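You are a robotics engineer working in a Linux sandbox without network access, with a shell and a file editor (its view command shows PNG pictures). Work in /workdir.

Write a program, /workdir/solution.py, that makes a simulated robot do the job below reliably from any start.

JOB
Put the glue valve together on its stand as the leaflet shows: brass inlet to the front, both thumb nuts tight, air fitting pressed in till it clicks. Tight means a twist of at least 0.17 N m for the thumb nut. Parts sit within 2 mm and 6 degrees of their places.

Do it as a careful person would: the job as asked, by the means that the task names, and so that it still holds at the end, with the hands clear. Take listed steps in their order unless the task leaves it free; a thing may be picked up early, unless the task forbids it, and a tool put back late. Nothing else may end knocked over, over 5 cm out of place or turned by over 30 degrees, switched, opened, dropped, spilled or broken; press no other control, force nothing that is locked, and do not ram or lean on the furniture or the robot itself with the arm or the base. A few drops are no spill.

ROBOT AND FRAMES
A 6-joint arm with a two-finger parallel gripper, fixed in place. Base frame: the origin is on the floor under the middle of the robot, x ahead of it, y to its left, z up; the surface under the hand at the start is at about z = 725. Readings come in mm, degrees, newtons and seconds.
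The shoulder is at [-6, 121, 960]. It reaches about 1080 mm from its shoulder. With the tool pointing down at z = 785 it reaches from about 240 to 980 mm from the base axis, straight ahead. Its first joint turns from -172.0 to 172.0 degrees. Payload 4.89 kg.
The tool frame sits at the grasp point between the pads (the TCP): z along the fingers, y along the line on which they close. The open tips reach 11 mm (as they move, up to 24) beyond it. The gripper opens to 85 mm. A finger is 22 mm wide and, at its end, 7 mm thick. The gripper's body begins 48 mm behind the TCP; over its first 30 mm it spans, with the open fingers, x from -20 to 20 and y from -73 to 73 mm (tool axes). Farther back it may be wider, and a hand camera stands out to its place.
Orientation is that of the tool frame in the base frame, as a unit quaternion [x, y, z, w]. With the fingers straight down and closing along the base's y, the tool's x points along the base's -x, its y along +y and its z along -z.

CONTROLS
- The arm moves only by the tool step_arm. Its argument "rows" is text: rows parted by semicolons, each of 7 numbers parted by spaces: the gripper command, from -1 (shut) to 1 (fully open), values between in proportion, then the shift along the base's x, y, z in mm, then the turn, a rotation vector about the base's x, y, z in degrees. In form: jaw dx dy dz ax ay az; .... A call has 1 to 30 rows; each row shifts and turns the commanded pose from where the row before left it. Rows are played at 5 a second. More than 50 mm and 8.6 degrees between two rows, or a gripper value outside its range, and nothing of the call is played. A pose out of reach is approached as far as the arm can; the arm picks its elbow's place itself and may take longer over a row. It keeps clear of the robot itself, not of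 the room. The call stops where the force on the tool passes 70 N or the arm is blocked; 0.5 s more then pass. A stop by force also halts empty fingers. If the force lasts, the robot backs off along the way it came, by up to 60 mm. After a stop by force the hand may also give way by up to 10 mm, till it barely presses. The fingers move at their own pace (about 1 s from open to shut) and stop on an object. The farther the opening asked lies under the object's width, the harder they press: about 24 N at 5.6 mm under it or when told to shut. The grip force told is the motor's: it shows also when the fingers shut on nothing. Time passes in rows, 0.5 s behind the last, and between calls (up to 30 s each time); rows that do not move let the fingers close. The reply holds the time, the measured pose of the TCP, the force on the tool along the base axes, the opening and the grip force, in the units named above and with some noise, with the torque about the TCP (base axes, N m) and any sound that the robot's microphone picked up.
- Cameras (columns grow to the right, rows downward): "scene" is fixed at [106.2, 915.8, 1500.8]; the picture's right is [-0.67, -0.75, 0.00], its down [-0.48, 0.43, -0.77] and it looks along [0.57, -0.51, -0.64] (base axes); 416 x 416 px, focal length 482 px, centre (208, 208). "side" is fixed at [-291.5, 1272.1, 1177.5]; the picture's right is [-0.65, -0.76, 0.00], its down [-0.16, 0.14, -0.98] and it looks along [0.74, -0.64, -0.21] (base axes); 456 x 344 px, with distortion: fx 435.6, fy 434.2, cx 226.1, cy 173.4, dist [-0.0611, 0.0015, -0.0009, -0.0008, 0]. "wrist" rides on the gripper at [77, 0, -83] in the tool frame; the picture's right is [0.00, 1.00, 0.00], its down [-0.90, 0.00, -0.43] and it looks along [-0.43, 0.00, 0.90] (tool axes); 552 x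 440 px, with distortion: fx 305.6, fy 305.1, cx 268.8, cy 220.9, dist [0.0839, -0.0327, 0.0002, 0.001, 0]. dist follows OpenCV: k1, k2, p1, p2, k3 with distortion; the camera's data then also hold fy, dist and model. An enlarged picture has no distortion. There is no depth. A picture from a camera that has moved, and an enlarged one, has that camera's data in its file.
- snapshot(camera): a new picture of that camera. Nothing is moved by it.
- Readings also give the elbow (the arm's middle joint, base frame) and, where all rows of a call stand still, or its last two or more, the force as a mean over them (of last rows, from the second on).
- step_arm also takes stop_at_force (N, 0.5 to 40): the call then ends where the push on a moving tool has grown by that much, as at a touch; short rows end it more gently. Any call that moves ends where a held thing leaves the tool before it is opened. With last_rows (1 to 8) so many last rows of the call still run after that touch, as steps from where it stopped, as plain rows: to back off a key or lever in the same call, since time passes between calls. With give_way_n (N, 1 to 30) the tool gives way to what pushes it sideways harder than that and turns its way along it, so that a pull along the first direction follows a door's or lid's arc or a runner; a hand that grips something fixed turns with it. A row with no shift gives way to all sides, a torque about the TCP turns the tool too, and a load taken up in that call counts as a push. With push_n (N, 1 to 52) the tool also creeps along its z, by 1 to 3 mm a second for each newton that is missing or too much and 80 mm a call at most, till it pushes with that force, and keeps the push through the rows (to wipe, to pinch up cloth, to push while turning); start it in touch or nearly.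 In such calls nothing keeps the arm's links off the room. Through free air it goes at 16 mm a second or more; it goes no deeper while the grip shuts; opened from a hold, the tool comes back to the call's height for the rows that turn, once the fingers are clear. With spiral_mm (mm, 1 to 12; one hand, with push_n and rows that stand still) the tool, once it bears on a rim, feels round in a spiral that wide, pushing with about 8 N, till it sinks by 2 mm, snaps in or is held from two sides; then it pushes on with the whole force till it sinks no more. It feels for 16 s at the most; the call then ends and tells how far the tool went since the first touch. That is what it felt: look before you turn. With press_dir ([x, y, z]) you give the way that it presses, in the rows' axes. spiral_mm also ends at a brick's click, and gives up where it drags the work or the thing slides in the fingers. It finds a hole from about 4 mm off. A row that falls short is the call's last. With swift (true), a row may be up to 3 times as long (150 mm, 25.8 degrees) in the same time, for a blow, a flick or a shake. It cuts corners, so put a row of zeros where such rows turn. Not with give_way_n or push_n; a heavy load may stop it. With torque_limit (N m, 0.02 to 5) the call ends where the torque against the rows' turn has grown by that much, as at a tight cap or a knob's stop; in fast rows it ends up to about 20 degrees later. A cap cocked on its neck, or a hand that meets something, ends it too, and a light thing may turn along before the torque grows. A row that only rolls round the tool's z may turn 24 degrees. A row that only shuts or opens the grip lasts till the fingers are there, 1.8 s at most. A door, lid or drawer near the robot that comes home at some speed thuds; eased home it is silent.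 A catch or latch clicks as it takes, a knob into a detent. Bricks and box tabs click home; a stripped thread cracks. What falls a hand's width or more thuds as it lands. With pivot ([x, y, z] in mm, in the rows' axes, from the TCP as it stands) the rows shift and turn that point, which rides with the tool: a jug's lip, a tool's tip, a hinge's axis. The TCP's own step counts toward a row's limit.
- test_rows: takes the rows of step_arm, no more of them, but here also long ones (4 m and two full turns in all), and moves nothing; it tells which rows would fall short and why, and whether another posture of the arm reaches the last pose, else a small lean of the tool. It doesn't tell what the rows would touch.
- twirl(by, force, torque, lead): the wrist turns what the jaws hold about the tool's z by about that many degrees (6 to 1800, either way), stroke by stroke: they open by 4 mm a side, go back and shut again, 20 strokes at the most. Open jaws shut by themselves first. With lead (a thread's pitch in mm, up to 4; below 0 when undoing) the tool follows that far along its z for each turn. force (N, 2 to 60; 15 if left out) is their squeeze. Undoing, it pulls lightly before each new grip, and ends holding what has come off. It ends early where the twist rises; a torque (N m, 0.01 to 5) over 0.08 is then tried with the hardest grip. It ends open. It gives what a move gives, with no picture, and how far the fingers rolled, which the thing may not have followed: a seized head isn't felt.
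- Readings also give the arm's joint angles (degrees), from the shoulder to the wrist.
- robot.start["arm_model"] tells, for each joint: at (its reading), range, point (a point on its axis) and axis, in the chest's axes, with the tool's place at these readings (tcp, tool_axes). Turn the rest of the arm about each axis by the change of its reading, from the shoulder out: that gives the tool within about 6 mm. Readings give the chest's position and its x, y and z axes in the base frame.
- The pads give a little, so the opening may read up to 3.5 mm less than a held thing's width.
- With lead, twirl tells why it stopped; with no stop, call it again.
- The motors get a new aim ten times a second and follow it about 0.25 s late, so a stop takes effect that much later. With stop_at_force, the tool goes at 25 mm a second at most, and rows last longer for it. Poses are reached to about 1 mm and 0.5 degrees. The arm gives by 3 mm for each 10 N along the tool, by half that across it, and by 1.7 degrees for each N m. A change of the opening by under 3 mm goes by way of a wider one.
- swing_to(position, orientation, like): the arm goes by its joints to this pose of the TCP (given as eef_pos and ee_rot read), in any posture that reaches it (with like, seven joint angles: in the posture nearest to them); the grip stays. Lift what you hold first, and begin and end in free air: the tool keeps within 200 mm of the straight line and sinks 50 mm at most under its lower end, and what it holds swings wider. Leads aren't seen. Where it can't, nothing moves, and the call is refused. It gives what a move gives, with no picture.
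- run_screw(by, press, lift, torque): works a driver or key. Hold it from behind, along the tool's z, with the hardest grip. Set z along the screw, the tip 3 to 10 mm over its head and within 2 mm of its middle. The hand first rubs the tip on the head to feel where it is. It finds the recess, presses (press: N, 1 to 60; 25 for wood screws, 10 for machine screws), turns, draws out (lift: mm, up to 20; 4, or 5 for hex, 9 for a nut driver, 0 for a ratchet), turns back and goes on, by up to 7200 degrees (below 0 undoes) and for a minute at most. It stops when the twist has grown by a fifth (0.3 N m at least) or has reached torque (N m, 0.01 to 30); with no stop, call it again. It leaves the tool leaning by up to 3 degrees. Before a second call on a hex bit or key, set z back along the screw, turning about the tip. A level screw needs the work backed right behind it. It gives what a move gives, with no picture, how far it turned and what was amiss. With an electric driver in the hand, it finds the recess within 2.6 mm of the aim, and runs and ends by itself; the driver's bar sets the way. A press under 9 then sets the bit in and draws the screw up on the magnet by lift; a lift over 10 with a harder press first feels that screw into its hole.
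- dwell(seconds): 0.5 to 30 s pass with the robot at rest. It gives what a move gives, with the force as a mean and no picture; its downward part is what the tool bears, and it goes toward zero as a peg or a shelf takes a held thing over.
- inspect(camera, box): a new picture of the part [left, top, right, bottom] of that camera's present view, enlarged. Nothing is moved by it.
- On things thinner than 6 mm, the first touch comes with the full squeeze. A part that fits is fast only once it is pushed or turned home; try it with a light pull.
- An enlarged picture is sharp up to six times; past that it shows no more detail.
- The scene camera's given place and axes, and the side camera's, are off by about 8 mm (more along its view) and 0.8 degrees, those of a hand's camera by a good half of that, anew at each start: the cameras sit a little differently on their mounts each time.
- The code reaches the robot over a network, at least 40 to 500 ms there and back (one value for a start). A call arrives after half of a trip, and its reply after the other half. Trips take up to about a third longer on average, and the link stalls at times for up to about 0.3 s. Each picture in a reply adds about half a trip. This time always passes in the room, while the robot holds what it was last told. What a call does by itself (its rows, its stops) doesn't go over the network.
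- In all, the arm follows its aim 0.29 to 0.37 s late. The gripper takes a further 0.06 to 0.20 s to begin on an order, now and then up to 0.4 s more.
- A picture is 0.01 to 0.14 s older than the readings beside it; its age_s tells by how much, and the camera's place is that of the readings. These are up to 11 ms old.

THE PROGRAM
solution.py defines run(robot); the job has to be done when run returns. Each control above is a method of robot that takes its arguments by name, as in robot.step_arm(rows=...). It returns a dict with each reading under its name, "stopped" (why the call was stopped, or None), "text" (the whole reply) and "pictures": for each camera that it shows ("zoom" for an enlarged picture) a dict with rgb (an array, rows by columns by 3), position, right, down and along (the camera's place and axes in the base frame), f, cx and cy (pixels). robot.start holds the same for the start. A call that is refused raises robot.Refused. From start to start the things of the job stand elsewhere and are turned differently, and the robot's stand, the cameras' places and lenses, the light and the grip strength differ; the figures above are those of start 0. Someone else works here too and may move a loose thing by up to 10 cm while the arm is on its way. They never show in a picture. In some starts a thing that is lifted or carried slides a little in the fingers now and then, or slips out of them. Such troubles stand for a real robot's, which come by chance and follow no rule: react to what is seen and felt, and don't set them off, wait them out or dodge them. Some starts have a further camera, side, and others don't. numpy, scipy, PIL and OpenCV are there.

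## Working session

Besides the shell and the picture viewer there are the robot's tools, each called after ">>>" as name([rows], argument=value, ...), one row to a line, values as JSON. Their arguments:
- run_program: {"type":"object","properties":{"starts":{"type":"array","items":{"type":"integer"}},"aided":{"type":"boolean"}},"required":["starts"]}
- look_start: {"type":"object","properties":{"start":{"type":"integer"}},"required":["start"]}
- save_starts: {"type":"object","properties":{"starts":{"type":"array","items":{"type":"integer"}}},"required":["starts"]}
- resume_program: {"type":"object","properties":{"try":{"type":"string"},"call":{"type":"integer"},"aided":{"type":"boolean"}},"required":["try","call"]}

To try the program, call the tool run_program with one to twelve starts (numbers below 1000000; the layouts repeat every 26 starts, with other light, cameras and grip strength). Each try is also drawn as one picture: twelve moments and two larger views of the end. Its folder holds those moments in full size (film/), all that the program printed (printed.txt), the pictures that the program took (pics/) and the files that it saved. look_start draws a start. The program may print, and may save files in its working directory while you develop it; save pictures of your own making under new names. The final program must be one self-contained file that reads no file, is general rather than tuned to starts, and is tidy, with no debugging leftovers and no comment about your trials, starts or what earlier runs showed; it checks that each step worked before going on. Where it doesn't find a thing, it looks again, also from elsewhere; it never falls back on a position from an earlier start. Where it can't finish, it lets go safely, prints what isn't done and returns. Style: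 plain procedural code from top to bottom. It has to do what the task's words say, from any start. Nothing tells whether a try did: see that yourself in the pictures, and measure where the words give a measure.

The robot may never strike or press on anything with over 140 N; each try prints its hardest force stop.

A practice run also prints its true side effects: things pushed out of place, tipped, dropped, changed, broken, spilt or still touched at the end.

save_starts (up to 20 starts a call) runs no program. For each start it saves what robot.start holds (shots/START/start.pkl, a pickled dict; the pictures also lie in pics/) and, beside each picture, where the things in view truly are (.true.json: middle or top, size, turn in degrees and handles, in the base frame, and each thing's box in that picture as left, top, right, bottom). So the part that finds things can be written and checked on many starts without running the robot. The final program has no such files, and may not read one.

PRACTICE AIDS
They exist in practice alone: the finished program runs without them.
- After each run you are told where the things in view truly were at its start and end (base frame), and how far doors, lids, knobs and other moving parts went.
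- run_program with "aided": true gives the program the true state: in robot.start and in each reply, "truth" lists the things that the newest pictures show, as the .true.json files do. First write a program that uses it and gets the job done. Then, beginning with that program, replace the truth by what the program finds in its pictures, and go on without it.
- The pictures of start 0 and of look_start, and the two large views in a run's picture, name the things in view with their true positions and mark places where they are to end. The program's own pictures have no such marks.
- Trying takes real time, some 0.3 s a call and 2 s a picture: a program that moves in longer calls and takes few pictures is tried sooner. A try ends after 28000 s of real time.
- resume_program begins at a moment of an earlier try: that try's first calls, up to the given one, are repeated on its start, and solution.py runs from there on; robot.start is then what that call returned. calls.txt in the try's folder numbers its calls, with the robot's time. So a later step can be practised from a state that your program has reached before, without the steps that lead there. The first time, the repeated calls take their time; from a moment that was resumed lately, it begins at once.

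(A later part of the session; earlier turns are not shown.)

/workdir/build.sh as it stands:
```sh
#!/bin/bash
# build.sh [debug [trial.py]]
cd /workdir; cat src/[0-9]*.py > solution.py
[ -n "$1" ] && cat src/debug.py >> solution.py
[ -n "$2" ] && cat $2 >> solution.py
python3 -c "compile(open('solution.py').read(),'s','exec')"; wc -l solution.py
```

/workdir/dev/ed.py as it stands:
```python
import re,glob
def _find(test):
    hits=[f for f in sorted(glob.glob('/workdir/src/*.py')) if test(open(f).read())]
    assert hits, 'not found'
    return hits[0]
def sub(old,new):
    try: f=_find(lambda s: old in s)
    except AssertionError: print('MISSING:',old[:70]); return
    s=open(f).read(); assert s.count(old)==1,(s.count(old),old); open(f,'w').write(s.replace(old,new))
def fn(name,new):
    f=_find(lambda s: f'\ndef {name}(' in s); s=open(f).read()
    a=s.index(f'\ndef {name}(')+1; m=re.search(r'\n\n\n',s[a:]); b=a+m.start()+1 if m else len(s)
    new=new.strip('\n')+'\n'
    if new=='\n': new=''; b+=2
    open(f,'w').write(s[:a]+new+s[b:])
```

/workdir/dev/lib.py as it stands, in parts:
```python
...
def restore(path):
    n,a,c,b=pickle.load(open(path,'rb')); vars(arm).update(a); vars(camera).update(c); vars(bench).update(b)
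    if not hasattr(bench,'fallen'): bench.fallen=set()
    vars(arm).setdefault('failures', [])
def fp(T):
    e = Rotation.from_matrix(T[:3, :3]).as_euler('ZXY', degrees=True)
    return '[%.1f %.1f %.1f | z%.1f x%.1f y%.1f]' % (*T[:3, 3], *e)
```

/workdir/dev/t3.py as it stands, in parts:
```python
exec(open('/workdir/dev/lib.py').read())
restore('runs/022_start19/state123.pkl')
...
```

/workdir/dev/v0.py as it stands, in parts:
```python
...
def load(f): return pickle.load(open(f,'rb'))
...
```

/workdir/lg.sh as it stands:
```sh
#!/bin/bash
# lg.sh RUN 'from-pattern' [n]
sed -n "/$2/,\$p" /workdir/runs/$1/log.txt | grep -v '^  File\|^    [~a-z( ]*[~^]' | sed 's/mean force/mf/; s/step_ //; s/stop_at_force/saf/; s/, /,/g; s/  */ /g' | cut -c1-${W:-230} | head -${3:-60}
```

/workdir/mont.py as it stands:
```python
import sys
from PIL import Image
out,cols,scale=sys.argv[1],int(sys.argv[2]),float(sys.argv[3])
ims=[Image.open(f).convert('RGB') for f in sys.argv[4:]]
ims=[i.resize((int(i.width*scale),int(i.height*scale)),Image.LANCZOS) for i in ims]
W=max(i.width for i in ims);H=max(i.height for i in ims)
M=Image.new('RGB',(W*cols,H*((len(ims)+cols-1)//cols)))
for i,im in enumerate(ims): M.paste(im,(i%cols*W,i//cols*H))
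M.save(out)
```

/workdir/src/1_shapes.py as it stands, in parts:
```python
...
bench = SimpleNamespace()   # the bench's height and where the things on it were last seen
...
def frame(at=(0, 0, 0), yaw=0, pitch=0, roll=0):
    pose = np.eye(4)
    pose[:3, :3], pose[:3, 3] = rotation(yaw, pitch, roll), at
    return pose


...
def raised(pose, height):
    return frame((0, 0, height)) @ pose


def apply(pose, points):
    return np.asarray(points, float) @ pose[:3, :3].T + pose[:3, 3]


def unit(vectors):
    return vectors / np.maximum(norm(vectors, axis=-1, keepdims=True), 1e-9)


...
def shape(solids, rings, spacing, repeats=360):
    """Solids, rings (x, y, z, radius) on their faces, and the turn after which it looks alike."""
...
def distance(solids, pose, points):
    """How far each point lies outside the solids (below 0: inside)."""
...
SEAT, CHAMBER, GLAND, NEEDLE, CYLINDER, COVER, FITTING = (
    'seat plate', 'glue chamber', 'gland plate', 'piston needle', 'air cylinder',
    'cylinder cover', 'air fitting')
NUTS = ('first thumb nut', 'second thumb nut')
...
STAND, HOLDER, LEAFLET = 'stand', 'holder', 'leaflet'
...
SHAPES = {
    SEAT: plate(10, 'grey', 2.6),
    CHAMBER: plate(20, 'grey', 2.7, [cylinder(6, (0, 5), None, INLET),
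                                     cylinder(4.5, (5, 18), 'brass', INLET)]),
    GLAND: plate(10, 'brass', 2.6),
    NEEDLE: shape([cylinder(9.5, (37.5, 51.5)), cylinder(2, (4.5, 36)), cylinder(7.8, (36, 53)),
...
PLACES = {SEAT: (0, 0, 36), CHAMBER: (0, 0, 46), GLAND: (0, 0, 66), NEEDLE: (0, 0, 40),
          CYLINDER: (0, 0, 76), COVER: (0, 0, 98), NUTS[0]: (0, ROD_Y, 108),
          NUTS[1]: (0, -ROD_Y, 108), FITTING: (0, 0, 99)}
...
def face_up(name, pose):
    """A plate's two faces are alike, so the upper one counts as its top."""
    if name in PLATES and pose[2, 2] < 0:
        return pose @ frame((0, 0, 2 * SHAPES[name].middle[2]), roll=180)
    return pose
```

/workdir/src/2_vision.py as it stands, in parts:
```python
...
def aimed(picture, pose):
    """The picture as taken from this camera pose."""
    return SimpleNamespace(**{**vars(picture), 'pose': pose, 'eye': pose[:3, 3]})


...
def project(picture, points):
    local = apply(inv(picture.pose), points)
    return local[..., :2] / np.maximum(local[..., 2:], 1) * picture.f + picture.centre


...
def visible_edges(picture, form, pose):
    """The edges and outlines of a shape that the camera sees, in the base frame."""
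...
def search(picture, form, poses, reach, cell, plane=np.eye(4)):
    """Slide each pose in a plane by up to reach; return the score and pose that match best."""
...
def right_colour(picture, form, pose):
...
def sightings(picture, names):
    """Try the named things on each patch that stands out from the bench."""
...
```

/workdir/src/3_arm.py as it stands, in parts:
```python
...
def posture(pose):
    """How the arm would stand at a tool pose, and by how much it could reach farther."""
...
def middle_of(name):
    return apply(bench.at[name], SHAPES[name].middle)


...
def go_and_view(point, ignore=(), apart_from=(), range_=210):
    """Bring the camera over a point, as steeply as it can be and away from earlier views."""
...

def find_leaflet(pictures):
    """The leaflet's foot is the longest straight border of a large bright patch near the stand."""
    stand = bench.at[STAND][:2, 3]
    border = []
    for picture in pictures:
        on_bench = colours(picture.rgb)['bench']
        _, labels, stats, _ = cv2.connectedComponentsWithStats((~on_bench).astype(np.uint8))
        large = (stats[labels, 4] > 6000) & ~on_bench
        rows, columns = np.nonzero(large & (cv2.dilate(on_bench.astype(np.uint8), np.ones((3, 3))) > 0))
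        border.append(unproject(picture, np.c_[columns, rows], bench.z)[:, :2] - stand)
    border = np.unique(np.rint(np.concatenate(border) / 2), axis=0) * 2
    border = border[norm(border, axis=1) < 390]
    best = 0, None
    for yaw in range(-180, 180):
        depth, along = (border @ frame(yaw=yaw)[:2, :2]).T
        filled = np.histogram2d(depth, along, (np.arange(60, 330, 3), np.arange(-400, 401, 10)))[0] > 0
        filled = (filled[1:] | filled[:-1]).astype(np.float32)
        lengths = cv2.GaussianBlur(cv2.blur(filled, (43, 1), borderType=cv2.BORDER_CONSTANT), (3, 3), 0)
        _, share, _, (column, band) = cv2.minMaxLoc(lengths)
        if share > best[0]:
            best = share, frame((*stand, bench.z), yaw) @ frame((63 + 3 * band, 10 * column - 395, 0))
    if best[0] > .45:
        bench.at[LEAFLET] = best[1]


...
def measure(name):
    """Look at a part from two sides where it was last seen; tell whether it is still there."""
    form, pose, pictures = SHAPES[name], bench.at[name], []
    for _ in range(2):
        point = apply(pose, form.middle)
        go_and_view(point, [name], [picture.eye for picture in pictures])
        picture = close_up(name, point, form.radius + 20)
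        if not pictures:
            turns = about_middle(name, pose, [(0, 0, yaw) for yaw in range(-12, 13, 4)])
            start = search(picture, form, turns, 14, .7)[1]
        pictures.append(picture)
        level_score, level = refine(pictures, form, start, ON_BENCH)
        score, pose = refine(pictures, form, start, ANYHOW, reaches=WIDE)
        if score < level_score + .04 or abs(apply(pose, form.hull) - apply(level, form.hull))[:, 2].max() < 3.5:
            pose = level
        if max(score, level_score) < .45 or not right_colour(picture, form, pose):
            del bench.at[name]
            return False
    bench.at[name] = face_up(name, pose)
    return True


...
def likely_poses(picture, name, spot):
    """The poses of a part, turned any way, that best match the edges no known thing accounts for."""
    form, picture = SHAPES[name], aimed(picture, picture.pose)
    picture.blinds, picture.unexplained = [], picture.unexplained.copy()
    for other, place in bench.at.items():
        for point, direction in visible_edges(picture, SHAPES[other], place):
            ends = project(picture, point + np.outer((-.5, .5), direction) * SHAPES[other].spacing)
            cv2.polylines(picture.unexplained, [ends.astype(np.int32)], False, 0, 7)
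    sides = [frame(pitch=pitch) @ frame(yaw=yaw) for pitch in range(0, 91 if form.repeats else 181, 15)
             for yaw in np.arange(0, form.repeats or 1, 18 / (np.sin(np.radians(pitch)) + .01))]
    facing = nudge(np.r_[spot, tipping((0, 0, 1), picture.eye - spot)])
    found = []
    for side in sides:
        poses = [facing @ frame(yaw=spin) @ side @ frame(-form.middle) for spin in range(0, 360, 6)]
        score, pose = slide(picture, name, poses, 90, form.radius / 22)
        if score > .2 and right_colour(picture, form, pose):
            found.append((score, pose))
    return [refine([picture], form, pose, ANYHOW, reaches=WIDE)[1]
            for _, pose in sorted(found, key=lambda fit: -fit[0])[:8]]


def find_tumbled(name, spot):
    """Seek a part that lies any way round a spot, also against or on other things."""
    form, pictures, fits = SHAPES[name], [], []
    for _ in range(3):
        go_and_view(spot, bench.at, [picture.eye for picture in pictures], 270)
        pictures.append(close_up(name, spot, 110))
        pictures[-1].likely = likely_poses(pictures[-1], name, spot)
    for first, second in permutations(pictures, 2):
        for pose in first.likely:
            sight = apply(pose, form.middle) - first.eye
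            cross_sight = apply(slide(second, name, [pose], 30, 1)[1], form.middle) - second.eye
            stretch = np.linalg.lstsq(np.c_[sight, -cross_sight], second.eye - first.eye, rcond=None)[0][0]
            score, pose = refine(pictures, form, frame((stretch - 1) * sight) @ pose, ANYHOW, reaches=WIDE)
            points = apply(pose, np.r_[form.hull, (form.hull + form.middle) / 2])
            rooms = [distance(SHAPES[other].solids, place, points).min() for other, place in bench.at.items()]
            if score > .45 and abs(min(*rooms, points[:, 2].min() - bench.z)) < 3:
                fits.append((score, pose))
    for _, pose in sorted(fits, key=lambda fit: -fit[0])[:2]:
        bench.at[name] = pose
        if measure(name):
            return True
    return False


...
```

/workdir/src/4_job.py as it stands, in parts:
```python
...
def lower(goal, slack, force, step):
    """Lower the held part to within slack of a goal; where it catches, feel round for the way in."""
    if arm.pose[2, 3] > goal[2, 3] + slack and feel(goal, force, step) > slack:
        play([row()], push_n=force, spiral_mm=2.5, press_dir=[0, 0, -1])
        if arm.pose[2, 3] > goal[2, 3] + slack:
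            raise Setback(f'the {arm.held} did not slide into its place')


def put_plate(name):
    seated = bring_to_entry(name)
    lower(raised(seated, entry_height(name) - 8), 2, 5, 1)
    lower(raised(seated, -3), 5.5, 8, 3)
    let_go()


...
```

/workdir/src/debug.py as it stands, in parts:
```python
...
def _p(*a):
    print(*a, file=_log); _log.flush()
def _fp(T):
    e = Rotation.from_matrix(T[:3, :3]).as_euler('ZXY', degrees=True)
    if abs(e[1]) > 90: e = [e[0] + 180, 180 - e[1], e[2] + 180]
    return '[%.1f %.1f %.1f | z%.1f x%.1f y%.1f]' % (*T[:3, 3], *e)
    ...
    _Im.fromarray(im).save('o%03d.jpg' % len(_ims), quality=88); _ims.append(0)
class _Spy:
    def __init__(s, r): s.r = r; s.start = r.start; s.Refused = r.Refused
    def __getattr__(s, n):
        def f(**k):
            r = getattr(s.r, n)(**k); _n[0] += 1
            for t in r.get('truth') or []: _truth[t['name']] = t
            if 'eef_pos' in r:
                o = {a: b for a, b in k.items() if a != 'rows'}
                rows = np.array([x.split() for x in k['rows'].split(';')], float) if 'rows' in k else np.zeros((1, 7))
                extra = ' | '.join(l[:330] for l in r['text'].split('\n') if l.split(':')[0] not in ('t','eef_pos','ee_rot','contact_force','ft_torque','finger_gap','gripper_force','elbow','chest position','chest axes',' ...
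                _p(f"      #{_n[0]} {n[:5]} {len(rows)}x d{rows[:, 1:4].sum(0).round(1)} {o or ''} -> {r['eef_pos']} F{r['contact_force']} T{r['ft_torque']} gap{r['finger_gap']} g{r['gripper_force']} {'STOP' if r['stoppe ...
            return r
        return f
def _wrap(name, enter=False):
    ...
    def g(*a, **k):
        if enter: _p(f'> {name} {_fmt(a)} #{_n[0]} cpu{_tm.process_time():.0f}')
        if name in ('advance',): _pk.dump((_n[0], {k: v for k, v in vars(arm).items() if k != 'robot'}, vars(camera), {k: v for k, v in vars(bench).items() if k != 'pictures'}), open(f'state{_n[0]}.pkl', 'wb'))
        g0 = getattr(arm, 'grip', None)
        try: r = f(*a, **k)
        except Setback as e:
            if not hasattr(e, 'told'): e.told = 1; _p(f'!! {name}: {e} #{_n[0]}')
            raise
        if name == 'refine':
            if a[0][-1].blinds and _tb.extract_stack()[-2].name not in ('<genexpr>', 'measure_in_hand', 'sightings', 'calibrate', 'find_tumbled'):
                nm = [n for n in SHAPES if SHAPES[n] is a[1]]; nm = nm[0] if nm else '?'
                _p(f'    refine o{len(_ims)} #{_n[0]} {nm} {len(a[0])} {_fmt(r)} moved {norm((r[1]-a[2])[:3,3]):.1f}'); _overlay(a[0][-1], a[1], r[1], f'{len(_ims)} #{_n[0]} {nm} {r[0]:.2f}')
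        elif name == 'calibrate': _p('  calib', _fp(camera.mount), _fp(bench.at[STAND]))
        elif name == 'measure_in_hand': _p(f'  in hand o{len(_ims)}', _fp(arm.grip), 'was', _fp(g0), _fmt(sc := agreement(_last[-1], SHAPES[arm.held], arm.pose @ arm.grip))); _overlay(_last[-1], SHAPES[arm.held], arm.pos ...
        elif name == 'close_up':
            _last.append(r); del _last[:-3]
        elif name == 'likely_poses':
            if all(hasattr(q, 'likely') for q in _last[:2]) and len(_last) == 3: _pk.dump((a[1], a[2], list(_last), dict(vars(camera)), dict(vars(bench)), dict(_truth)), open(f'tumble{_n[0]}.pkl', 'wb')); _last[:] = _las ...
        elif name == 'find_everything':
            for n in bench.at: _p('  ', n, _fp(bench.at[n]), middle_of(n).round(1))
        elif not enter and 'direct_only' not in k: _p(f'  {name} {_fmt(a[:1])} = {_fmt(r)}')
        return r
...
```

```bash
cd /workdir && W=330 ./lg.sh 022_start10 'put_plate (gland' 48 | grep -v ' 2x d\[' ; W=170 ./lg.sh 022_start10 'advance (first' 40| grep -v ' #[0-9]* [0-9]*x'; W=250 ./lg.sh 022_start10 'put_fitting' 40 | tail -16
```

```text
> put_plate (gland plate) #184 cpu36
 #185 6x d[ 62.9 -55.4 -7. ] -> [596.1,374.9,786.7] F[-0.4,0.1,-2.5] T[0.01,-0.01,-0.01] gap33.9 g35.0 
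 #186 11x d[ 118.2 -135.7 0.2] -> [713.7,239.8,786.3] F[-0.7,-0.2,-1.9] T[0.0,-0.03,-0.01] gap33.9 g34.9 
 #187 6x d[ 0.6 -0.6 92.6] -> [714.6,237.9,878.1] F[-0.2,0.1,-1.6] T[0.02,0.0,0.03] gap33.9 g34.8 
 #188 7x d[104.7 1.3 0.8] -> [821.0,239.0,879.7] F[0.3,-0.8,-1.8] T[-0.01,-0.01,0.03] gap33.9 g35.2 
 #189 1x d[0. 0. 0.] -> [820.8,239.1,880.0] F[0.7,1.2,-2.2] T[0.02,0.03,-0.01] gap33.9 g34.8 mf: [-0.11,-0.33,-2.01]
 in hand o25 [-0.6 0.1 23.3 | z-90.1 x0.7 y-179.9] was [-0.9 -0.6 24.3 | z-89.6 x0.2 y180.0] 0.87
 #191 3x d[ -0.7 0.5 -13.1] -> [820.1,239.8,866.9] F[0.2,0.5,-1.7] T[0.0,-0.02,-0.01] gap33.9 g34.4 
 #192 11x d[ -0. -0.2 -11. ] {'saf': 5} -> [819.8,239.3,856.1] F[-0.2,0.0,-0.9] T[-0.01,0.01,0.03] gap33.9 g34.8 
 #193 16x d[ 0.2 0.3 -45.2] {'saf': 8} -> [819.2,239.4,819.4] F[0.1,-0.1,0.3] T[0.04,0.02,-0.03] gap33.9 g34.6 STOP stopped in row 16: force
 #194 1x d[0. 0. 0.] -> [819.2,239.4,819.4] F[0.8,-0.8,-0.2] T[0.02,0.0,0.03] gap33.9 g35.2 mf: [0.64,-0.5,0.1]
 #195 1x d[0. 0. 0.] {'push_n': 8,'spiral_mm': 2.5,'press_dir': [0,0,-1]} -> [819.6,238.9,819.2] F[1.9,0.0,4.4] T[-0.03,0.08,0.09] gap33.9 g35.1 mf: [0.0,-0.2,5.06] | the tool went since the first touch: [0.4,-0.4,-0.1]
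!! put_plate: the gland plate did not slide into its place #195
> advance (gland plate) #195 cpu37
 #196 6x d[ 0. 0. 56.8] -> [819.2,240.3,873.1] F[-0.2,-0.4,-1.3] T[0.0,-0.01,-0.02] gap33.9 g34.8 
> put_plate (gland plate) #196 cpu37
 #198 1x d[0. 0. 0.] -> [820.0,239.0,877.6] F[-0.5,-0.3,-2.1] T[-0.01,-0.01,0.04] gap33.9 g34.7 mf: [0.0,0.06,-2.25]
 in hand o26 [-0.6 0.1 27.2 | z-90.0 x1.1 y-179.9] was [-0.6 0.1 23.3 | z-90.1 x0.7 y-179.9] 0.87
 #201 11x d[ 0.2 -0. -10.5] {'saf': 5} -> [820.1,239.9,859.9] F[-0.9,0.0,-2.0] T[0.02,0.01,0.01] gap33.9 g35.2 
 #202 16x d[ -0.1 -0. -45.1] {'saf': 8} -> [819.9,239.8,819.0] F[-0.7,0.4,0.5] T[0.02,0.03,0.01] gap33.9 g34.5 STOP stopped in row 16: force
 #203 1x d[0. 0. 0.] -> [820.1,240.0,819.2] F[-0.1,0.4,-0.1] T[0.08,-0.06,-0.03] gap33.9 g34.9 mf: [0.03,-0.24,0.24]
 #205 5x d[ 0. 0. 45.] -> [821.0,240.0,865.4] F[-0.5,0.2,-0.4] T[-0.01,0.02,0.03] gap40.9 g0.1 
 #206 1x d[ 0. 0. 10.] -> [820.5,240.2,875.8] F[-0.1,0.2,1.2] T[0.01,-0.01,0.01] gap40.9 g0.1 
 #208 14x d[-29.9 -10.1 84.6] -> [790.5,229.3,959.2] F[-0.4,1.0,0.9] T[0.02,-0.02,0.04] gap84.9 g0.0 
 #209 1x d[0. 0. 0.] -> [790.6,229.2,959.0] F[0.3,-0.3,-0.4] T[0.02,0.02,-0.01] gap84.9 g0.0 mf: [0.05,-0.27,-0.17]
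 refine o27 #210 gland plate 1 (0.93,[819.9 240.0 790.9 | z0.4 x0.6 y-0.3]) moved 0.3
 is_in_place (gland plate) = True
> advance (piston needle) #210 cpu37
 #211 9x d[ 63.7 88.8 -99. ] -> [854.9,318.1,860.9] F[0.0,0.2,-0.4] T[0.02,0.0,-0.02] gap84.9 g0.0 
 #212 1x d[0. 0. 0.] -> [854.9,317.9,860.7] F[-0.2,-0.8,0.2] T[-0.01,-0.01,0.01] gap84.9 g0.1 mf: [-0.09,0.08,-0.22]
 refine o28 #213 piston needle 1 (0.50,[796.2 351.9 734.1 | z-96.6 x0.0 y90.0]) moved 1.0
 refine o29 #213 piston needle 1 (0.75,[795.8 348.3 726.8 | z-96.8 x-0.2 y72.2]) moved 8.2
 #214 5x d[-57.4 5.4 14. ] -> [797.4,323.7,874.4] F[0.6,0.4,-0.6] T[0.01,0.04,0.03] gap84.9 g0.1 
 #215 1x d[0. 0. 0.] -> [797.4,323.7,874.2] F[0.3,-1.3,0.1] T[0.01,0.01,0.0] gap84.9 g0.0 mf: [0.13,0.05,0.09]
 refine o30 #216 piston needle 2 (0.38,[796.1 351.9 734.1 | z-96.4 x0.0 y90.0]) moved 1.0
 refine o31 #216 piston needle 2 (0.76,[795.8 348.2 725.6 | z-96.8 x-0.1 y72.2]) moved 9.3
 measure (piston needle) = True
> pick_up (piston needle) #216 cpu38
 best_grasp (piston needle) = grasp[792.7 322.1 753.7 | z83.2 x0.0 y-138.2] w19.0 gap35.0 direct=False cost59 spare22
 #218 19x d[ -3. 12.1 -77.7] -> [793.1,336.2,796.7] F[0.5,0.3,-0.2] T[-0.01,0.01,0.02] gap35.5 g0.1 
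 #219 1x d[0. 0. 0.] -> [793.2,336.1,796.9] F[0.2,-1.3,-0.2] T[0.02,-0.02,-0.01] gap35.5 g0.0 mf: [0.09,-0.11,0.19]
 refine o32 #220 piston needle 1 (0.79,[796.2 348.5 725.6 | z-96.7 x-0.1 y72.2]) moved 0.5
 last_look (piston needle) = [0.4 0.3 0.0 | z-0.0 x0.0 y0.0]
> advance (first thumb nut) #395 cpu52
 refine o70 #398 first thumb nut 1 (0.42,[878.6 112.9 724.6 | z8.0 x-0.0 y0.0]) moved 1.2
 refine o71 #398 first thumb nut 1 (0.50,[876.0 114.2 725.7 | z7.6 x5.2 y8.4]) moved 2.1
 refine o72 #401 first thumb nut 2 (0.34,[876.7 114.2 724.6 | z8.0 x-0.0 y0.0]) moved 1.1
 refine o73 #401 first thumb nut 2 (0.76,[870.2 115.7 718.8 | z7.1 x5.7 y18.4]) moved 9.7
 measure (first thumb nut) = True
> pick_up (first thumb nut) #401 cpu53
 best_grasp (first thumb nut) = None
!! pick_up: the first thumb nut cannot be gripped where it lies #401
> advance (first thumb nut) #401 cpu54
 refine o74 #407 first thumb nut 1 (0.39,[870.3 112.2 718.8 | z5.1 x5.7 y18.4]) moved 2.9
 refine o75 #407 first thumb nut 1 (0,[870.7 109.7 718.9 | z10.3 x7.8 y18.0]) moved 2.8
 measure (first thumb nut) = False
 note_sightings ((.)) = ()
 find_tumbled (first thumb nut) = False
 find_tumbled (first thumb nut) = False
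> survey (7) #428 cpu110
 #585 2x d[ 0.7 0.1 -0. ] -> [820.7,241.1,881.4] F[-0.2,0.7,-0.1] T[0.02,0.0,-0.02] gap15.3 g34.9 
 #586 2x d[-0.8 0.1 -0.2] -> [819.5,241.2,881.4] F[-0.3,0.3,-0.2] T[0.0,-0.02,-0.01] gap15.3 g34.1 
 #587 19x d[ 0.4 0. -18.2] {'saf': 14} -> [819.6,241.5,870.0] F[0.2,0.0,0.4] T[-0.01,-0.01,0.01] gap15.3 g34.9 STOP heard: snap | stopped in row 19: force
 #588 1x d[0. 0. 0.] -> [819.6,241.5,870.0] F[-0.6,0.2,0.2] T[-0.05,0.0,-0.05] gap15.3 g35.3 mf: [0.01,0.31,0.05]
 #589 19x d[0. 0. 9.] {'saf': 4} -> [819.6,241.5,870.0] F[-0.2,-0.8,-1.7] T[-0.01,0.0,-0.01] gap15.3 g35.2 STOP stopped in row 7: force
 #590 1x d[0. 0. 0.] -> [819.6,241.5,870.0] F[0.1,0.1,0.6] T[0.0,-0.02,0.01] gap15.3 g35.4 mf: [-0.32,0.25,-0.2]
 #591 2x d[0. 0. 0.] -> [819.6,241.5,870.0] F[-0.3,-0.8,0.2] T[-0.01,-0.01,0.01] gap22.8 g0.1 mf: [0.01,-0.03,-0.14]
 #592 5x d[ 0. 0. 45.] -> [819.6,240.8,914.3] F[-0.1,0.2,-0.6] T[0.02,0.01,-0.03] gap22.8 g0.1 
 #593 2x d[0. 0. 0.] -> [819.6,240.8,914.1] F[0.2,0.0,0.1] T[0.02,-0.04,-0.01] gap85.3 g0.1 mf: [0.07,0.08,0.19]
 #594 13x d[-28.9 -10.9 92.1] -> [790.7,230.7,1007.0] F[0.0,0.4,0.8] T[-0.01,-0.02,0.0] gap85.3 g0.0 
 #595 1x d[0. 0. 0.] -> [790.8,230.7,1007.0] F[-0.9,-0.1,-0.5] T[-0.02,0.0,-0.03] gap85.3 g0.1 mf: [0.01,-0.15,0.0]
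 refine o97 #596 air fitting 1 (0.89,[819.8 239.7 823.8 | z0.1 x0.1 y-0.7]) moved 0.3
 is_in_place (air fitting) = True
> withdraw () #596 cpu117
 #597 2x d[ 0. 0. 40.] -> [790.0,230.1,1046.8] F[-0.1,0.0,-0.4] T[0.0,-0.04,0.02] gap85.3 g0.1 
end cpu 116.624525079
```

```bash
cd /workdir && python3 - <<'EOF'
exec(open('/workdir/dev/ed.py').read())
sub("lower(raised(seated, -3), 5.5, 8, 3)","lower(raised(seated, -3), 12, 8, 3)")
fn('note_sightings','''
def room_round(name, pose, others):
    """How far a part at a pose is from the bench and the other things (below 0: in them)."""
    form = SHAPES[name]
    points = apply(pose, np.r_[form.hull, (form.hull + form.middle) / 2])
    rooms = [distance(SHAPES[other].solids, bench.at[other], points).min()
             for other in others if other in bench.at and other != name]
    return min([points[:, 2].min() - bench.z, *rooms])


def is_possible(name, pose):
    return room_round(name, pose, [STAND, HOLDER, *bench.done]) > -3


def note_sightings(pictures, names):
    """Enter the named things where the pictures show them best; return those that were seen."""
    kinds = {NUTS[0] if name in NUTS else name for name in names}
    found = [sighting for picture in pictures for sighting in sightings(explained(picture, names), kinds)]
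    taken = [name for name in bench.at if name not in names and name in PLACES]
    for score, kind, pose in sorted(found, key=lambda seen: -seen[0] - (seen[1] in (CHAMBER, STAND)) / 2):
        spot = apply(pose, SHAPES[kind].middle)
        vacant = [name for name in (NUTS if kind in NUTS else [kind]) if name in names and name not in taken]
        crowded = any(norm(middle_of(name) - spot) < 22 for name in taken)
        if score > .5 and vacant and not crowded and is_possible(kind, pose):
            name = min(vacant, key=lambda name: norm(middle_of(name) - spot) if name in bench.at else 30)
            bench.at[name] = pose
            taken.append(name)
    return [name for name in names if name in taken]
''')
sub('''def find_leaflet(''','''def explained(picture, sought):
    """The picture with the edges of the known things marked, so that searches pass them over."""
    picture = aimed(picture, picture.pose)
    picture.blinds, picture.unexplained = [], picture.unexplained.copy()
    for name in set(bench.at) - {LEAFLET, *sought}:
        edges = visible_edges(picture, SHAPES[name], bench.at[name])
        ends = edges[:, :1] + edges[:, 1:] * [[-.5], [.5]] * SHAPES[name].spacing
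        cv2.polylines(picture.unexplained, project(picture, ends).astype(np.int32), False, 0, 5)
    return picture


def find_leaflet(''')
sub('''    form, picture = SHAPES[name], aimed(picture, picture.pose)
    picture.blinds, picture.unexplained = [], picture.unexplained.copy()
    for other, place in bench.at.items():
        for point, direction in visible_edges(picture, SHAPES[other], place):
            ends = project(picture, point + np.outer((-.5, .5), direction) * SHAPES[other].spacing)
            cv2.polylines(picture.unexplained, [ends.astype(np.int32)], False, 0, 7)
''','''    form, picture = SHAPES[name], explained(picture, [name])
''')
sub('''            points = apply(pose, np.r_[form.hull, (form.hull + form.middle) / 2])
            rooms = [distance(SHAPES[other].solids, place, points).min() for other, place in bench.at.items()]
            if score > .45 and abs(min(*rooms, points[:, 2].min() - bench.z)) < 3:
''','''            if score > .45 and abs(room_round(name, pose, bench.at)) < 3:
''')
sub("if max(score, level_score) < .45 or not right_colour(picture, form, pose):\n            del bench.at[name]\n            return False\n    bench.at[name] = face_up(name, pose)\n    return True",
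"if max(score, level_score) < .45 or not right_colour(picture, form, pose):\n            return False\n    if is_possible(name, pose):\n        bench.at[name] = face_up(name, pose)\n    return name in bench.at")
sub("form, pose, pictures = SHAPES[name], bench.at[name], []\n    for _ in range(2):","form, pose, pictures = SHAPES[name], bench.at.pop(name), []\n    for _ in range(2):")
sub("go_and_view(point, [name], [picture.eye for picture in pictures])","go_and_view(point, [], [picture.eye for picture in pictures])")
sub("        elif name == 'find_everything':","        elif name == 'note_sightings':\n            _p('  sightings', len(a[0]), a[1][:2], '->', r)\n            if len(a[1]) != 2 and a[1] != [HOLDER] and a[1] != [STAND]: _pk.dump((a[1], [_small(q) for q in a[0]], dict(vars(camera)), dict(vars(bench)), dict(_truth)), open(f'sight{_n[0]}.pkl', 'wb'))\n        elif name == 'find_everything':")
sub("list(_last), dict(vars(camera))","[_small(q) for q in _last], dict(vars(camera))")
sub("class _Spy:","def _small(q): return SimpleNamespace(**{**vars(q), 'rgb': q.rgb.astype(np.float16), 'unexplained': None})\nclass _Spy:")
sub("_p('  ', n, _fp(bench.at[n]), middle_of(n).round(1))","_p('  ', n, _fp(bench.at[n]), middle_of(n).round(1))\n            _p('  MISSING', set(SHAPES) - set(bench.at))")
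open('src/debug.py','a').write('''_said = {}
def print(*a, **k):
    import builtins
    _said[a] = _said.get(a, 0) + 1 if not k else 0
    if k or _said[a] < 3: builtins.print(*a, **k)
'''.replace("_said[a]","_said[str(a)]").replace("get(a,","get(str(a),"))
open('dev/lib.py','a').write('''def big(q):
    q.rgb=q.rgb.astype(np.float32); q.unexplained=np.ones(q.rgb.shape[:2],np.float32); return q
''')
EOF
./build.sh debug
```

```text
1562 solution.py
```

>>> run_program(starts=[19,22,4,7,8,13], aided=true)

```text
start 19: the program ran to its end; ended at 638 s after 351 calls; force stops 0; side effects: none; picture: runs/023_start19/film.png
truly, at the start (base frame, mm): seat plate middle [825.0, 326.0, 730.0], turned -3.0 degrees; glue chamber middle [857.0, 660.0, 735.0], turned 141.0 degrees; gland plate middle [751.0, 562.0, 730.0], turned -32.0 degrees; air cylinder middle [568.0, 215.0, 736.0], turned 67.0 degrees; cylinder cover middle [562.0, 419.0, 730.0], turned -72.0 degrees; piston needle middle [671.0, 338.0, 740.0], turned 112.0 degrees; thumb nut middle [553.0, 625.0, 733.0], turned -11.0 degrees; thumb nut middle [675.0, 635.0, 733.0], turned -30.0 degrees; air fitting middle [760.0, 250.0, 774.0], turned 0.0 degrees
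truly, at the end (base frame, mm): seat plate middle [720.0, 391.0, 766.0], turned 90.0 degrees; glue chamber middle [857.0, 660.0, 735.0], turned 141.0 degrees; gland plate middle [751.0, 562.0, 730.0], turned -32.0 degrees; air cylinder middle [568.0, 215.0, 736.0], turned 67.0 degrees; cylinder cover middle [562.0, 419.0, 730.0], turned -72.0 degrees; piston needle middle [671.0, 338.0, 740.0], turned 112.0 degrees; thumb nut middle [553.0, 625.0, 733.0], turned -11.0 degrees; thumb nut middle [675.0, 635.0, 733.0], turned -30.0 degrees; air fitting middle [760.0, 250.0, 774.0], turned 0.0 degrees; leaflet middle [989.0, 390.0, 858.0], turned -90.0 degrees
Setback: the fingers met something on their way to the glue chamber.
Setback: the fingers met something on their way to the glue chamber.
Stopped, as there were too many setbacks. Not done: glue chamber, gland plate, piston needle, air cylinder, cylinder cover, first thumb nut, second thumb nut, air fitting

start 22: the program ran to its end; ended at 2482 s after 886 calls; force stops 0; side effects: none; picture: runs/023_start22/film.png
truly, at the start (base frame, mm): seat plate middle [651.0, 214.0, 730.0], turned 82.0 degrees; glue chamber middle [924.0, 469.0, 735.0], turned -90.0 degrees; gland plate middle [779.0, 458.0, 730.0], turned 20.0 degrees; air cylinder middle [913.0, -34.0, 736.0], turned 94.0 degrees; cylinder cover middle [699.0, 19.0, 730.0], turned 163.0 degrees; piston needle middle [790.0, 223.0, 740.0], turned 167.0 degrees; thumb nut middle [698.0, 539.0, 733.0], turned 118.0 degrees; thumb nut middle [840.0, 383.0, 733.0], turned -138.0 degrees; air fitting middle [860.0, 100.0, 774.0], turned 0.0 degrees
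truly, at the end (base frame, mm): seat plate middle [821.0, 240.0, 766.0], turned 90.0 degrees; glue chamber middle [811.0, 241.0, 781.0], turned -90.0 degrees; gland plate middle [820.0, 241.0, 796.0], turned 90.0 degrees; air cylinder middle [820.0, 240.0, 812.0], turned -90.0 degrees; cylinder cover middle [819.0, 241.0, 828.0], turned -90.0 degrees; piston needle middle [820.0, 240.0, 791.0], turned -146.0 degrees; thumb nut middle [820.0, 214.0, 841.0], turned 47.0 degrees; thumb nut middle [820.0, 266.0, 841.0], turned 126.0 degrees; air fitting middle [652.0, 99.0, 732.0], turned -30.0 degrees; leaflet middle [1069.0, 194.0, 858.0], turned -92.0 degrees
Setback: the seat plate has moved.
Setback: something lies where the piston needle was to be laid.
Setback: something lies where the piston needle was to be laid.
Stopped, as there were too many setbacks. Not done: air fitting

start 4: the program ran to its end; ended at 2159 s after 882 calls; force stops 0; side effects: none; picture: runs/023_start4/film.png
truly, at the start (base frame, mm): seat plate middle [592.0, 549.0, 730.0], turned 119.0 degrees; glue chamber middle [751.0, 674.0, 735.0], turned 81.0 degrees; gland plate middle [727.0, 806.0, 730.0], turned 0.0 degrees; air cylinder middle [762.0, 110.0, 736.0], turned 170.0 degrees; cylinder cover middle [609.0, 431.0, 730.0], turned -44.0 degrees; piston needle middle [832.0, 251.0, 734.0], turned 45.0 degrees; thumb nut middle [625.0, 676.0, 733.0], turned 21.0 degrees; thumb nut middle [730.0, 543.0, 733.0], turned -36.0 degrees; air fitting middle [810.0, 300.0, 774.0], turned 0.0 degrees
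truly, at the end (base frame, mm): seat plate middle [771.0, 440.0, 766.0], turned 90.0 degrees; glue chamber middle [761.0, 441.0, 781.0], turned -92.0 degrees; gland plate middle [769.0, 441.0, 796.0], turned 90.0 degrees; air cylinder middle [770.0, 440.0, 812.0], turned -90.0 degrees; cylinder cover middle [770.0, 439.0, 828.0], turned 90.0 degrees; piston needle middle [770.0, 440.0, 791.0], turned 168.0 degrees; thumb nut middle [770.0, 466.0, 841.0], turned -29.0 degrees; thumb nut middle [770.0, 414.0, 841.0], turned -119.0 degrees; air fitting middle [804.0, 157.0, 732.0], turned 60.0 degrees; leaflet middle [959.0, 566.0, 858.0], turned -80.0 degrees
Setback: the glue chamber left the fingers.
Setback: the glue chamber left the fingers.
Setback: the gland plate left the fingers.
Setback: the air cylinder left the fingers.
Stopped, as there were too many setbacks. Not done: air fitting

start 7: the program ran to its end; ended at 2187 s after 835 calls; force stops 0; side effects: none; picture: runs/023_start7/film.png
truly, at the start (base frame, mm): seat plate middle [547.0, 302.0, 730.0], turned -3.0 degrees; glue chamber middle [799.0, 751.0, 735.0], turned 173.0 degrees; gland plate middle [793.0, 584.0, 730.0], turned 53.0 degrees; air cylinder middle [829.0, 283.0, 736.0], turned 91.0 degrees; cylinder cover middle [592.0, 433.0, 730.0], turned -139.0 degrees; piston needle middle [821.0, 496.0, 734.0], turned 166.0 degrees; thumb nut middle [599.0, 662.0, 733.0], turned -3.0 degrees; thumb nut middle [663.0, 617.0, 733.0], turned -146.0 degrees; air fitting middle [760.0, 300.0, 774.0], turned 0.0 degrees
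truly, at the end (base frame, mm): seat plate middle [719.0, 441.0, 766.0], turned 90.0 degrees; glue chamber middle [711.0, 439.0, 781.0], turned -90.0 degrees; gland plate middle [719.0, 441.0, 796.0], turned 90.0 degrees; air cylinder middle [719.0, 440.0, 812.0], turned 90.0 degrees; cylinder cover middle [720.0, 439.0, 828.0], turned -90.0 degrees; piston needle middle [720.0, 440.0, 791.0], turned 170.0 degrees; thumb nut middle [720.0, 466.0, 841.0], turned -53.0 degrees; thumb nut middle [720.0, 414.0, 841.0], turned 157.0 degrees; air fitting middle [759.0, 171.0, 732.0], turned -29.0 degrees; leaflet middle [993.0, 489.0, 858.0], turned -90.0 degrees
Setback: the glue chamber left the fingers.
Setback: the glue chamber has moved.
Setback: the gland plate left the fingers.
Stopped, as there were too many setbacks. Not done: air fitting

start 8: the program ran to its end; ended at 1958 s after 707 calls; force stops 0; side effects: none; picture: runs/023_start8/film.png
truly, at the start (base frame, mm): seat plate middle [596.0, 313.0, 730.0], turned 30.0 degrees; glue chamber middle [581.0, 547.0, 735.0], turned -88.0 degrees; gland plate middle [620.0, 402.0, 730.0], turned 173.0 degrees; air cylinder middle [756.0, 107.0, 736.0], turned -30.0 degrees; cylinder cover middle [481.0, 137.0, 730.0], turned 165.0 degrees; piston needle middle [934.0, 68.0, 734.0], turned 168.0 degrees; thumb nut middle [657.0, 642.0, 733.0], turned 95.0 degrees; thumb nut middle [509.0, 436.0, 733.0], turned 12.0 degrees; air fitting middle [760.0, 200.0, 774.0], turned 0.0 degrees
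truly, at the end (base frame, mm): seat plate middle [721.0, 341.0, 766.0], turned 90.0 degrees; glue chamber middle [712.0, 340.0, 781.0], turned -90.0 degrees; gland plate middle [721.0, 340.0, 796.0], turned -90.0 degrees; air cylinder middle [720.0, 339.0, 812.0], turned 90.0 degrees; cylinder cover middle [721.0, 340.0, 828.0], turned -90.0 degrees; piston needle middle [720.0, 340.0, 791.0], turned 169.0 degrees; thumb nut middle [720.0, 314.0, 841.0], turned 38.0 degrees; thumb nut middle [720.0, 366.0, 841.0], turned -38.0 degrees; air fitting middle [700.0, 36.0, 732.0], turned 58.0 degrees; leaflet middle [919.0, 387.0, 858.0], turned -84.0 degrees
Setback: the air fitting cannot be put in with this grip.
Setback: the air fitting cannot be put in with this grip.
Stopped, as there were too many setbacks. Not done: air fitting

start 13: the program ran to its end; ended at 2093 s after 772 calls; force stops 0; side effects: none; picture: runs/023_start13/film.png
truly, at the start (base frame, mm): seat plate middle [638.0, 264.0, 730.0], turned -24.0 degrees; glue chamber middle [914.0, 429.0, 735.0], turned 117.0 degrees; gland plate middle [653.0, 386.0, 730.0], turned 141.0 degrees; air cylinder middle [873.0, 42.0, 736.0], turned -63.0 degrees; cylinder cover middle [521.0, 235.0, 730.0], turned 150.0 degrees; piston needle middle [948.0, 322.0, 735.0], turned 178.0 degrees; thumb nut middle [663.0, 611.0, 733.0], turned -29.0 degrees; thumb nut middle [725.0, 447.0, 733.0], turned 110.0 degrees; air fitting middle [860.0, 200.0, 774.0], turned 0.0 degrees
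truly, at the end (base frame, mm): seat plate middle [819.0, 341.0, 766.0], turned 90.0 degrees; glue chamber middle [810.0, 341.0, 781.0], turned -90.0 degrees; gland plate middle [820.0, 341.0, 796.0], turned -90.0 degrees; air cylinder middle [819.0, 340.0, 812.0], turned 90.0 degrees; cylinder cover middle [820.0, 339.0, 828.0], turned -89.0 degrees; piston needle middle [819.0, 340.0, 791.0], turned -5.0 degrees; thumb nut middle [820.0, 314.0, 841.0], turned -77.0 degrees; thumb nut middle [820.0, 366.0, 841.0], turned 65.0 degrees; air fitting middle [818.0, 55.0, 732.0], turned 0.0 degrees; leaflet middle [1082.0, 321.0, 858.0], turned -88.0 degrees
Stopped, as there were too many setbacks. Not done: air fitting
```

```bash
cd /workdir; W=170 ./lg.sh 023_start13 'advance (air fitting' 70| grep -v ' #[0-9]* [0-9]*x' | head -32;  W=200 ./lg.sh 023_start19 'advance (glue' 400 | grep "best_grasp\|saf" | head -8; grep MISSING runs/023*/log.txt
```

```text
> advance (air fitting) #396 cpu47
 refine o63 #399 air fitting 1 (0.97,[860.0 199.8 756.0 | z-4.1 x-0.0 y-0.0]) moved 0.4
 refine o64 #399 air fitting 1 (0.97,[860.0 199.8 755.1 | z-4.1 x0.0 y-0.0]) moved 1.0
 refine o65 #402 air fitting 2 (0.87,[860.1 199.7 756.0 | z-4.1 x-0.0 y-0.0]) moved 0.5
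 refine o66 #402 air fitting 2 (0.88,[860.7 201.5 755.2 | z-4.2 x2.9 y-0.9]) moved 1.7
 measure (air fitting) = False
 sightings 1 ['air fitting'] -> []
 refine o67 #417 air fitting 1 (0.85,[859.4 199.3 800.3 | z88.5 x-2.0 y178.2]) moved 0.6
 refine o68 #417 air fitting 1 (0.97,[860.0 200.0 812.2 | z90.0 x-0.7 y179.9]) moved 11.9
 refine o69 #420 air fitting 2 (0.72,[859.3 199.5 800.3 | z88.7 x-2.0 y178.2]) moved 0.6
 refine o70 #420 air fitting 2 (0.74,[859.7 199.1 801.4 | z90.0 x-0.6 y177.9]) moved 1.1
 measure (air fitting) = True
 find_tumbled (air fitting) = True
> pick_up (air fitting) #420 cpu62
 best_grasp (air fitting) = grasp[860.0 220.2 793.4 | z-91.3 x2.0 y146.8] w13.6 gap29.6 direct=False cost65 spare52
 refine o71 #425 air fitting 1 (0.51,[859.1 198.7 800.3 | z89.4 x-2.0 y178.2]) moved 0.8
 last_look (air fitting) = [-0.2 -0.8 0.0 | z-0.0 x0.0 y0.0]
> lay_down () #429 cpu65
 in hand o72 [-28.1 0.0 8.8 | z-179.7 x-0.1 y-21.9] was [-20.1 0.6 6.7 | z-179.9 x-0.3 y-34.8] 0.44
> advance (air fitting) #438 cpu303
 refine o73 #442 air fitting 1 (0.39,[818.7 31.2 732.8 | z89.8 x0.4 y90.0]) moved 0.5
 refine o74 #442 air fitting 1 (0.47,[818.7 31.1 731.4 | z89.7 x0.4 y91.5]) moved 1.5
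 refine o75 #445 air fitting 2 (0.31,[818.7 31.2 732.8 | z89.6 x0.4 y90.0]) moved 0.4
 refine o76 #445 air fitting 2 (0.32,[819.1 30.7 735.5 | z90.5 x0.4 y96.7]) moved 2.7
 measure (air fitting) = False
 sightings 1 ['air fitting'] -> ['air fitting']
 refine o77 #451 air fitting 1 (0.58,[818.6 81.8 732.8 | z-90.1 x-0.0 y90.0]) moved 0.5
 refine o78 #451 air fitting 1 (0.61,[818.6 81.6 730.5 | z-90.1 x0.0 y88.4]) moved 2.4
 best_grasp (glue chamber) = grasp[845.3 645.0 744.6 | z51.2 x-0.0 y145.0] w74.0 gap81.0 direct=False cost63 spare25
 #124 12x d[ -0.7 0.3 -44.9] {'saf': 5} -> [845.9,645.2,751.2] F[0.1,0.0,0.2] T[0.01,-0.04,0.01] gap81.0 g0.0 the forearm leant on something,up to 28 N
 best_grasp (glue chamber) = grasp[844.9 645.1 744.6 | z-128.8 x0.0 y-145.0] w74.0 gap85 direct=False cost63 spare25
 #142 12x d[ -0.4 -0.5 -44.9] {'saf': 5} -> [846.3,645.3,747.7] F[1.4,0.0,-0.1] T[0.01,0.0,-0.01] gap85.1 g0.1 the forearm leant on something,up to 8 N
 best_grasp (glue chamber) = grasp[844.8 645.1 744.6 | z51.1 x-0.0 y145.0] w74.0 gap85 direct=False cost103 spare25
 #157 12x d[ -0.5 0.3 -45.4] {'saf': 5} -> [847.1,646.0,749.9] F[0.1,0.3,1.0] T[0.01,0.0,-0.03] gap85.1 g0.0 the forearm leant on something,up to 20 N
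 best_grasp (glue chamber) = grasp[844.9 645.1 744.6 | z-128.7 x-0.0 y-145.0] w74.0 gap85 direct=False cost103 spare25
 #173 12x d[ -0.4 -0.1 -46.6] {'saf': 5} -> [846.9,645.6,749.4] F[0.0,0.5,-0.8] T[-0.03,0.01,0.01] gap85.1 g0.1 the forearm leant on something,up to 24 N
runs/023_start13/log.txt:  MISSING set()
runs/023_start19/log.txt:  MISSING set()
runs/023_start22/log.txt:  MISSING set()
runs/023_start4/log.txt:  MISSING set()
runs/023_start7/log.txt:  MISSING set()
runs/023_start8/log.txt:  MISSING set()
```

```bash
cd /workdir && grep -l "leant" runs/*/log.txt; cat > dev/t4.py <<'EOF'
exec(open('/workdir/dev/lib.py').read())
import re
restore(sorted(glob.glob('runs/023_start19/state*.pkl'))[0])
L=open('runs/023_start19/log.txt').read().split('\n')
for l in L:
    m=re.search(r'best_grasp \(glue.*z(\S+) x(\S+) y(\S+)\]',l)
    if m: R=Rotation.from_euler('ZXY',list(map(float,m.groups())),degrees=True).as_matrix(); z=l.split('grasp[')[1].split()[2]
    if 'leant' in l:
        P=frame(eval(l.split('-> ')[1].split(' F')[0])); P[:3,:3]=R
        k=posture(P).links; fe=k[3,0]; side=unit(k[2,0]-k[2,1]); out=np.cross(side,(0,0,1))
        tips=apply(bench.at[STAND],[(0,26,116),(0,-26,116)])
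        print(fp(P),z,l[-12:],((tips-fe)@np.c_[out,side,(0,0,1)]).round().tolist(), (unit(k[3,1]-fe)@np.c_[out,side,(0,0,1)]).round(2))
st=pickle.load(open('shots/19/start.pkl','rb')); print({k:np.round(v,2).tolist() for k,v in st['arm_model'].items() if k in('point','axis','at')})
EOF
python3 dev/t4.py; ls runs/023_start19/film; python3 - <<'EOF'
from PIL import Image
import glob
fs=sorted(glob.glob('/workdir/runs/023_start19/film/*'))
print(Image.open(fs[0]).size)
EOF
python3 mont.py pics/a.png 3 .8 $(ls runs/023_start19/film/* | tail -6)
```

```text
runs/023_start19/log.txt
[845.9 645.2 751.2 | z51.2 x0.0 y145.0] 744.6 , up to 28 N [[-8.0, 46.0, -54.0], [-34.0, 1.0, -54.0]] [-0.94  0.    0.34]
[843.4 643.5 783.0 | z51.2 x0.0 y145.0] 744.6 , up to 28 N [[-5.0, 47.0, -86.0], [-31.0, 1.0, -86.0]] [-0.94  0.    0.33]
[846.3 645.3 747.7 | z-128.8 x0.0 y-145.0] 744.6 g, up to 8 N [[-9.0, 46.0, -51.0], [-34.0, 1.0, -51.0]] [-0.94 -0.    0.34]
[844.5 644.9 787.1 | z-128.8 x0.0 y-145.0] 744.6 g, up to 8 N [[-7.0, 46.0, -90.0], [-32.0, 1.0, -90.0]] [-0.95 -0.    0.32]
[847.1 646.0 749.9 | z51.1 x0.0 y145.0] 744.6 , up to 20 N [[-10.0, 46.0, -53.0], [-35.0, 1.0, -53.0]] [-0.94  0.    0.34]
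[843.4 643.4 784.0 | z51.1 x0.0 y145.0] 744.6 , up to 21 N [[-5.0, 47.0, -87.0], [-30.0, 1.0, -87.0]] [-0.94  0.    0.33]
[846.9 645.6 749.4 | z-128.7 x0.0 y-145.0] 744.6 , up to 24 N [[-9.0, 47.0, -53.0], [-35.0, 1.0, -53.0]] [-0.94 -0.    0.34]
[843.3 645.2 782.6 | z-128.7 x0.0 y-145.0] 744.6 , up to 24 N [[-6.0, 45.0, -86.0], [-32.0, 0.0, -86.0]] [-0.95  0.    0.32]
[844.7 645.5 750.3 | z51.2 x0.0 y145.0] 744.6 , up to 20 N [[-8.0, 46.0, -53.0], [-33.0, 0.0, -53.0]] [-0.94  0.    0.35]
[844.6 644.6 784.1 | z51.2 x0.0 y145.0] 744.6 , up to 20 N [[-7.0, 46.0, -87.0], [-32.0, 1.0, -87.0]] [-0.95 -0.    0.32]
[846.2 645.7 751.2 | z-128.8 x0.0 y-145.0] 744.6 , up to 31 N [[-9.0, 46.0, -54.0], [-34.0, 1.0, -54.0]] [-0.94 -0.    0.34]
[843.0 643.8 782.3 | z-128.8 x0.0 y-145.0] 744.6 so far: 31 N [[-5.0, 46.0, -85.0], [-30.0, 1.0, -85.0]] [-0.94  0.    0.33]
[845.1 645.2 751.2 | z51.1 x0.0 y145.0] 744.6 so far: 31 N [[-8.0, 46.0, -54.0], [-33.0, 0.0, -54.0]] [-0.94 -0.    0.35]
[844.9 645.2 782.9 | z51.1 x0.0 y145.0] 744.6 so far: 31 N [[-8.0, 46.0, -86.0], [-33.0, 0.0, -86.0]] [-0.95 -0.    0.32]
[844.2 644.9 751.1 | z-128.8 x0.0 y-145.0] 744.6 so far: 31 N [[-7.0, 46.0, -54.0], [-32.0, 0.0, -54.0]] [-0.94 -0.    0.35]
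[844.7 644.3 782.8 | z-128.8 x0.0 y-145.0] 744.6 so far: 31 N [[-7.0, 47.0, -86.0], [-32.0, 1.0, -86.0]] [-0.95 -0.    0.32]
[846.8 645.8 750.5 | z51.0 x0.0 y145.0] 744.6 so far: 31 N [[-9.0, 46.0, -54.0], [-35.0, 0.0, -54.0]] [-0.94  0.    0.34]
[845.4 643.5 783.4 | z51.0 x0.0 y145.0] 744.6 so far: 31 N [[-7.0, 47.0, -86.0], [-32.0, 2.0, -87.0]] [-0.95 -0.    0.32]
[845.8 646.0 749.8 | z-128.8 x0.0 y-145.0] 744.6 so far: 31 N [[-9.0, 46.0, -53.0], [-34.0, 0.0, -53.0]] [-0.94 -0.    0.34]
[843.6 644.7 785.7 | z-128.8 x0.0 y-145.0] 744.6 so far: 31 N [[-6.0, 46.0, -89.0], [-31.0, 0.0, -89.0]] [-0.95  0.    0.32]
[846.0 645.1 750.9 | z51.2 x0.0 y145.0] 744.6 so far: 31 N [[-8.0, 47.0, -54.0], [-34.0, 1.0, -54.0]] [-0.94  0.    0.34]
[845.0 645.0 785.2 | z51.2 x0.0 y145.0] 744.6 so far: 31 N [[-8.0, 46.0, -88.0], [-33.0, 1.0, -88.0]] [-0.95 -0.    0.32]
[846.5 645.5 749.8 | z-128.7 x0.0 y-145.0] 744.6 so far: 31 N [[-9.0, 47.0, -53.0], [-34.0, 1.0, -53.0]] [-0.94 -0.    0.34]
[844.3 645.1 785.9 | z-128.7 x0.0 y-145.0] 744.6 so far: 31 N [[-7.0, 46.0, -89.0], [-32.0, 1.0, -89.0]] [-0.95  0.    0.32]
[845.5 645.7 749.8 | z51.2 x0.0 y145.0] 744.6 so far: 31 N [[-8.0, 46.0, -53.0], [-34.0, 0.0, -53.0]] [-0.94 -0.    0.34]
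[844.3 643.8 785.1 | z51.2 x0.0 y145.0] 744.6 so far: 31 N [[-6.0, 47.0, -88.0], [-31.0, 1.0, -88.0]] [-0.95  0.    0.32]
[845.0 644.8 750.4 | z-128.7 x0.0 y-145.0] 744.6 so far: 31 N [[-7.0, 47.0, -54.0], [-33.0, 1.0, -54.0]] [-0.94 -0.    0.35]
[844.1 644.8 784.6 | z-128.7 x0.0 y-145.0] 744.6 so far: 31 N [[-7.0, 46.0, -88.0], [-32.0, 1.0, -88.0]] [-0.95 -0.    0.32]
{'at': [44.43, -12.95, 0.0, 111.18, 98.24, 90.01, 44.36], 'point': [[60.0, 0.0, 0.0], [-36.6, 98.6, 0.0], [-36.6, 98.6, 0.0], [-12.9, -61.6, 414.2], [264.2, 209.9, 358.1], [175.3, 300.6, 358.1], [246.7, 370.6, 258.1]], 'axis': [[0.0, 0.0, 1.0], [-0.7, 0.71, 0.0], [0.0, 0.0, 0.0], [-0.7, 0.71, 0.0], [0.7, -0.71, 0.0], [-0.71, -0.7, -0.0], [0.0, 0.0, -1.0]]}
00_0s.png
01_29s.png
02_56s.png
03_89s.png
04_132s.png
05_179s.png
06_215s.png
07_271s.png
08_342s.png
09_429s.png
10_536s.png
11_638s.png
(640, 400)
```

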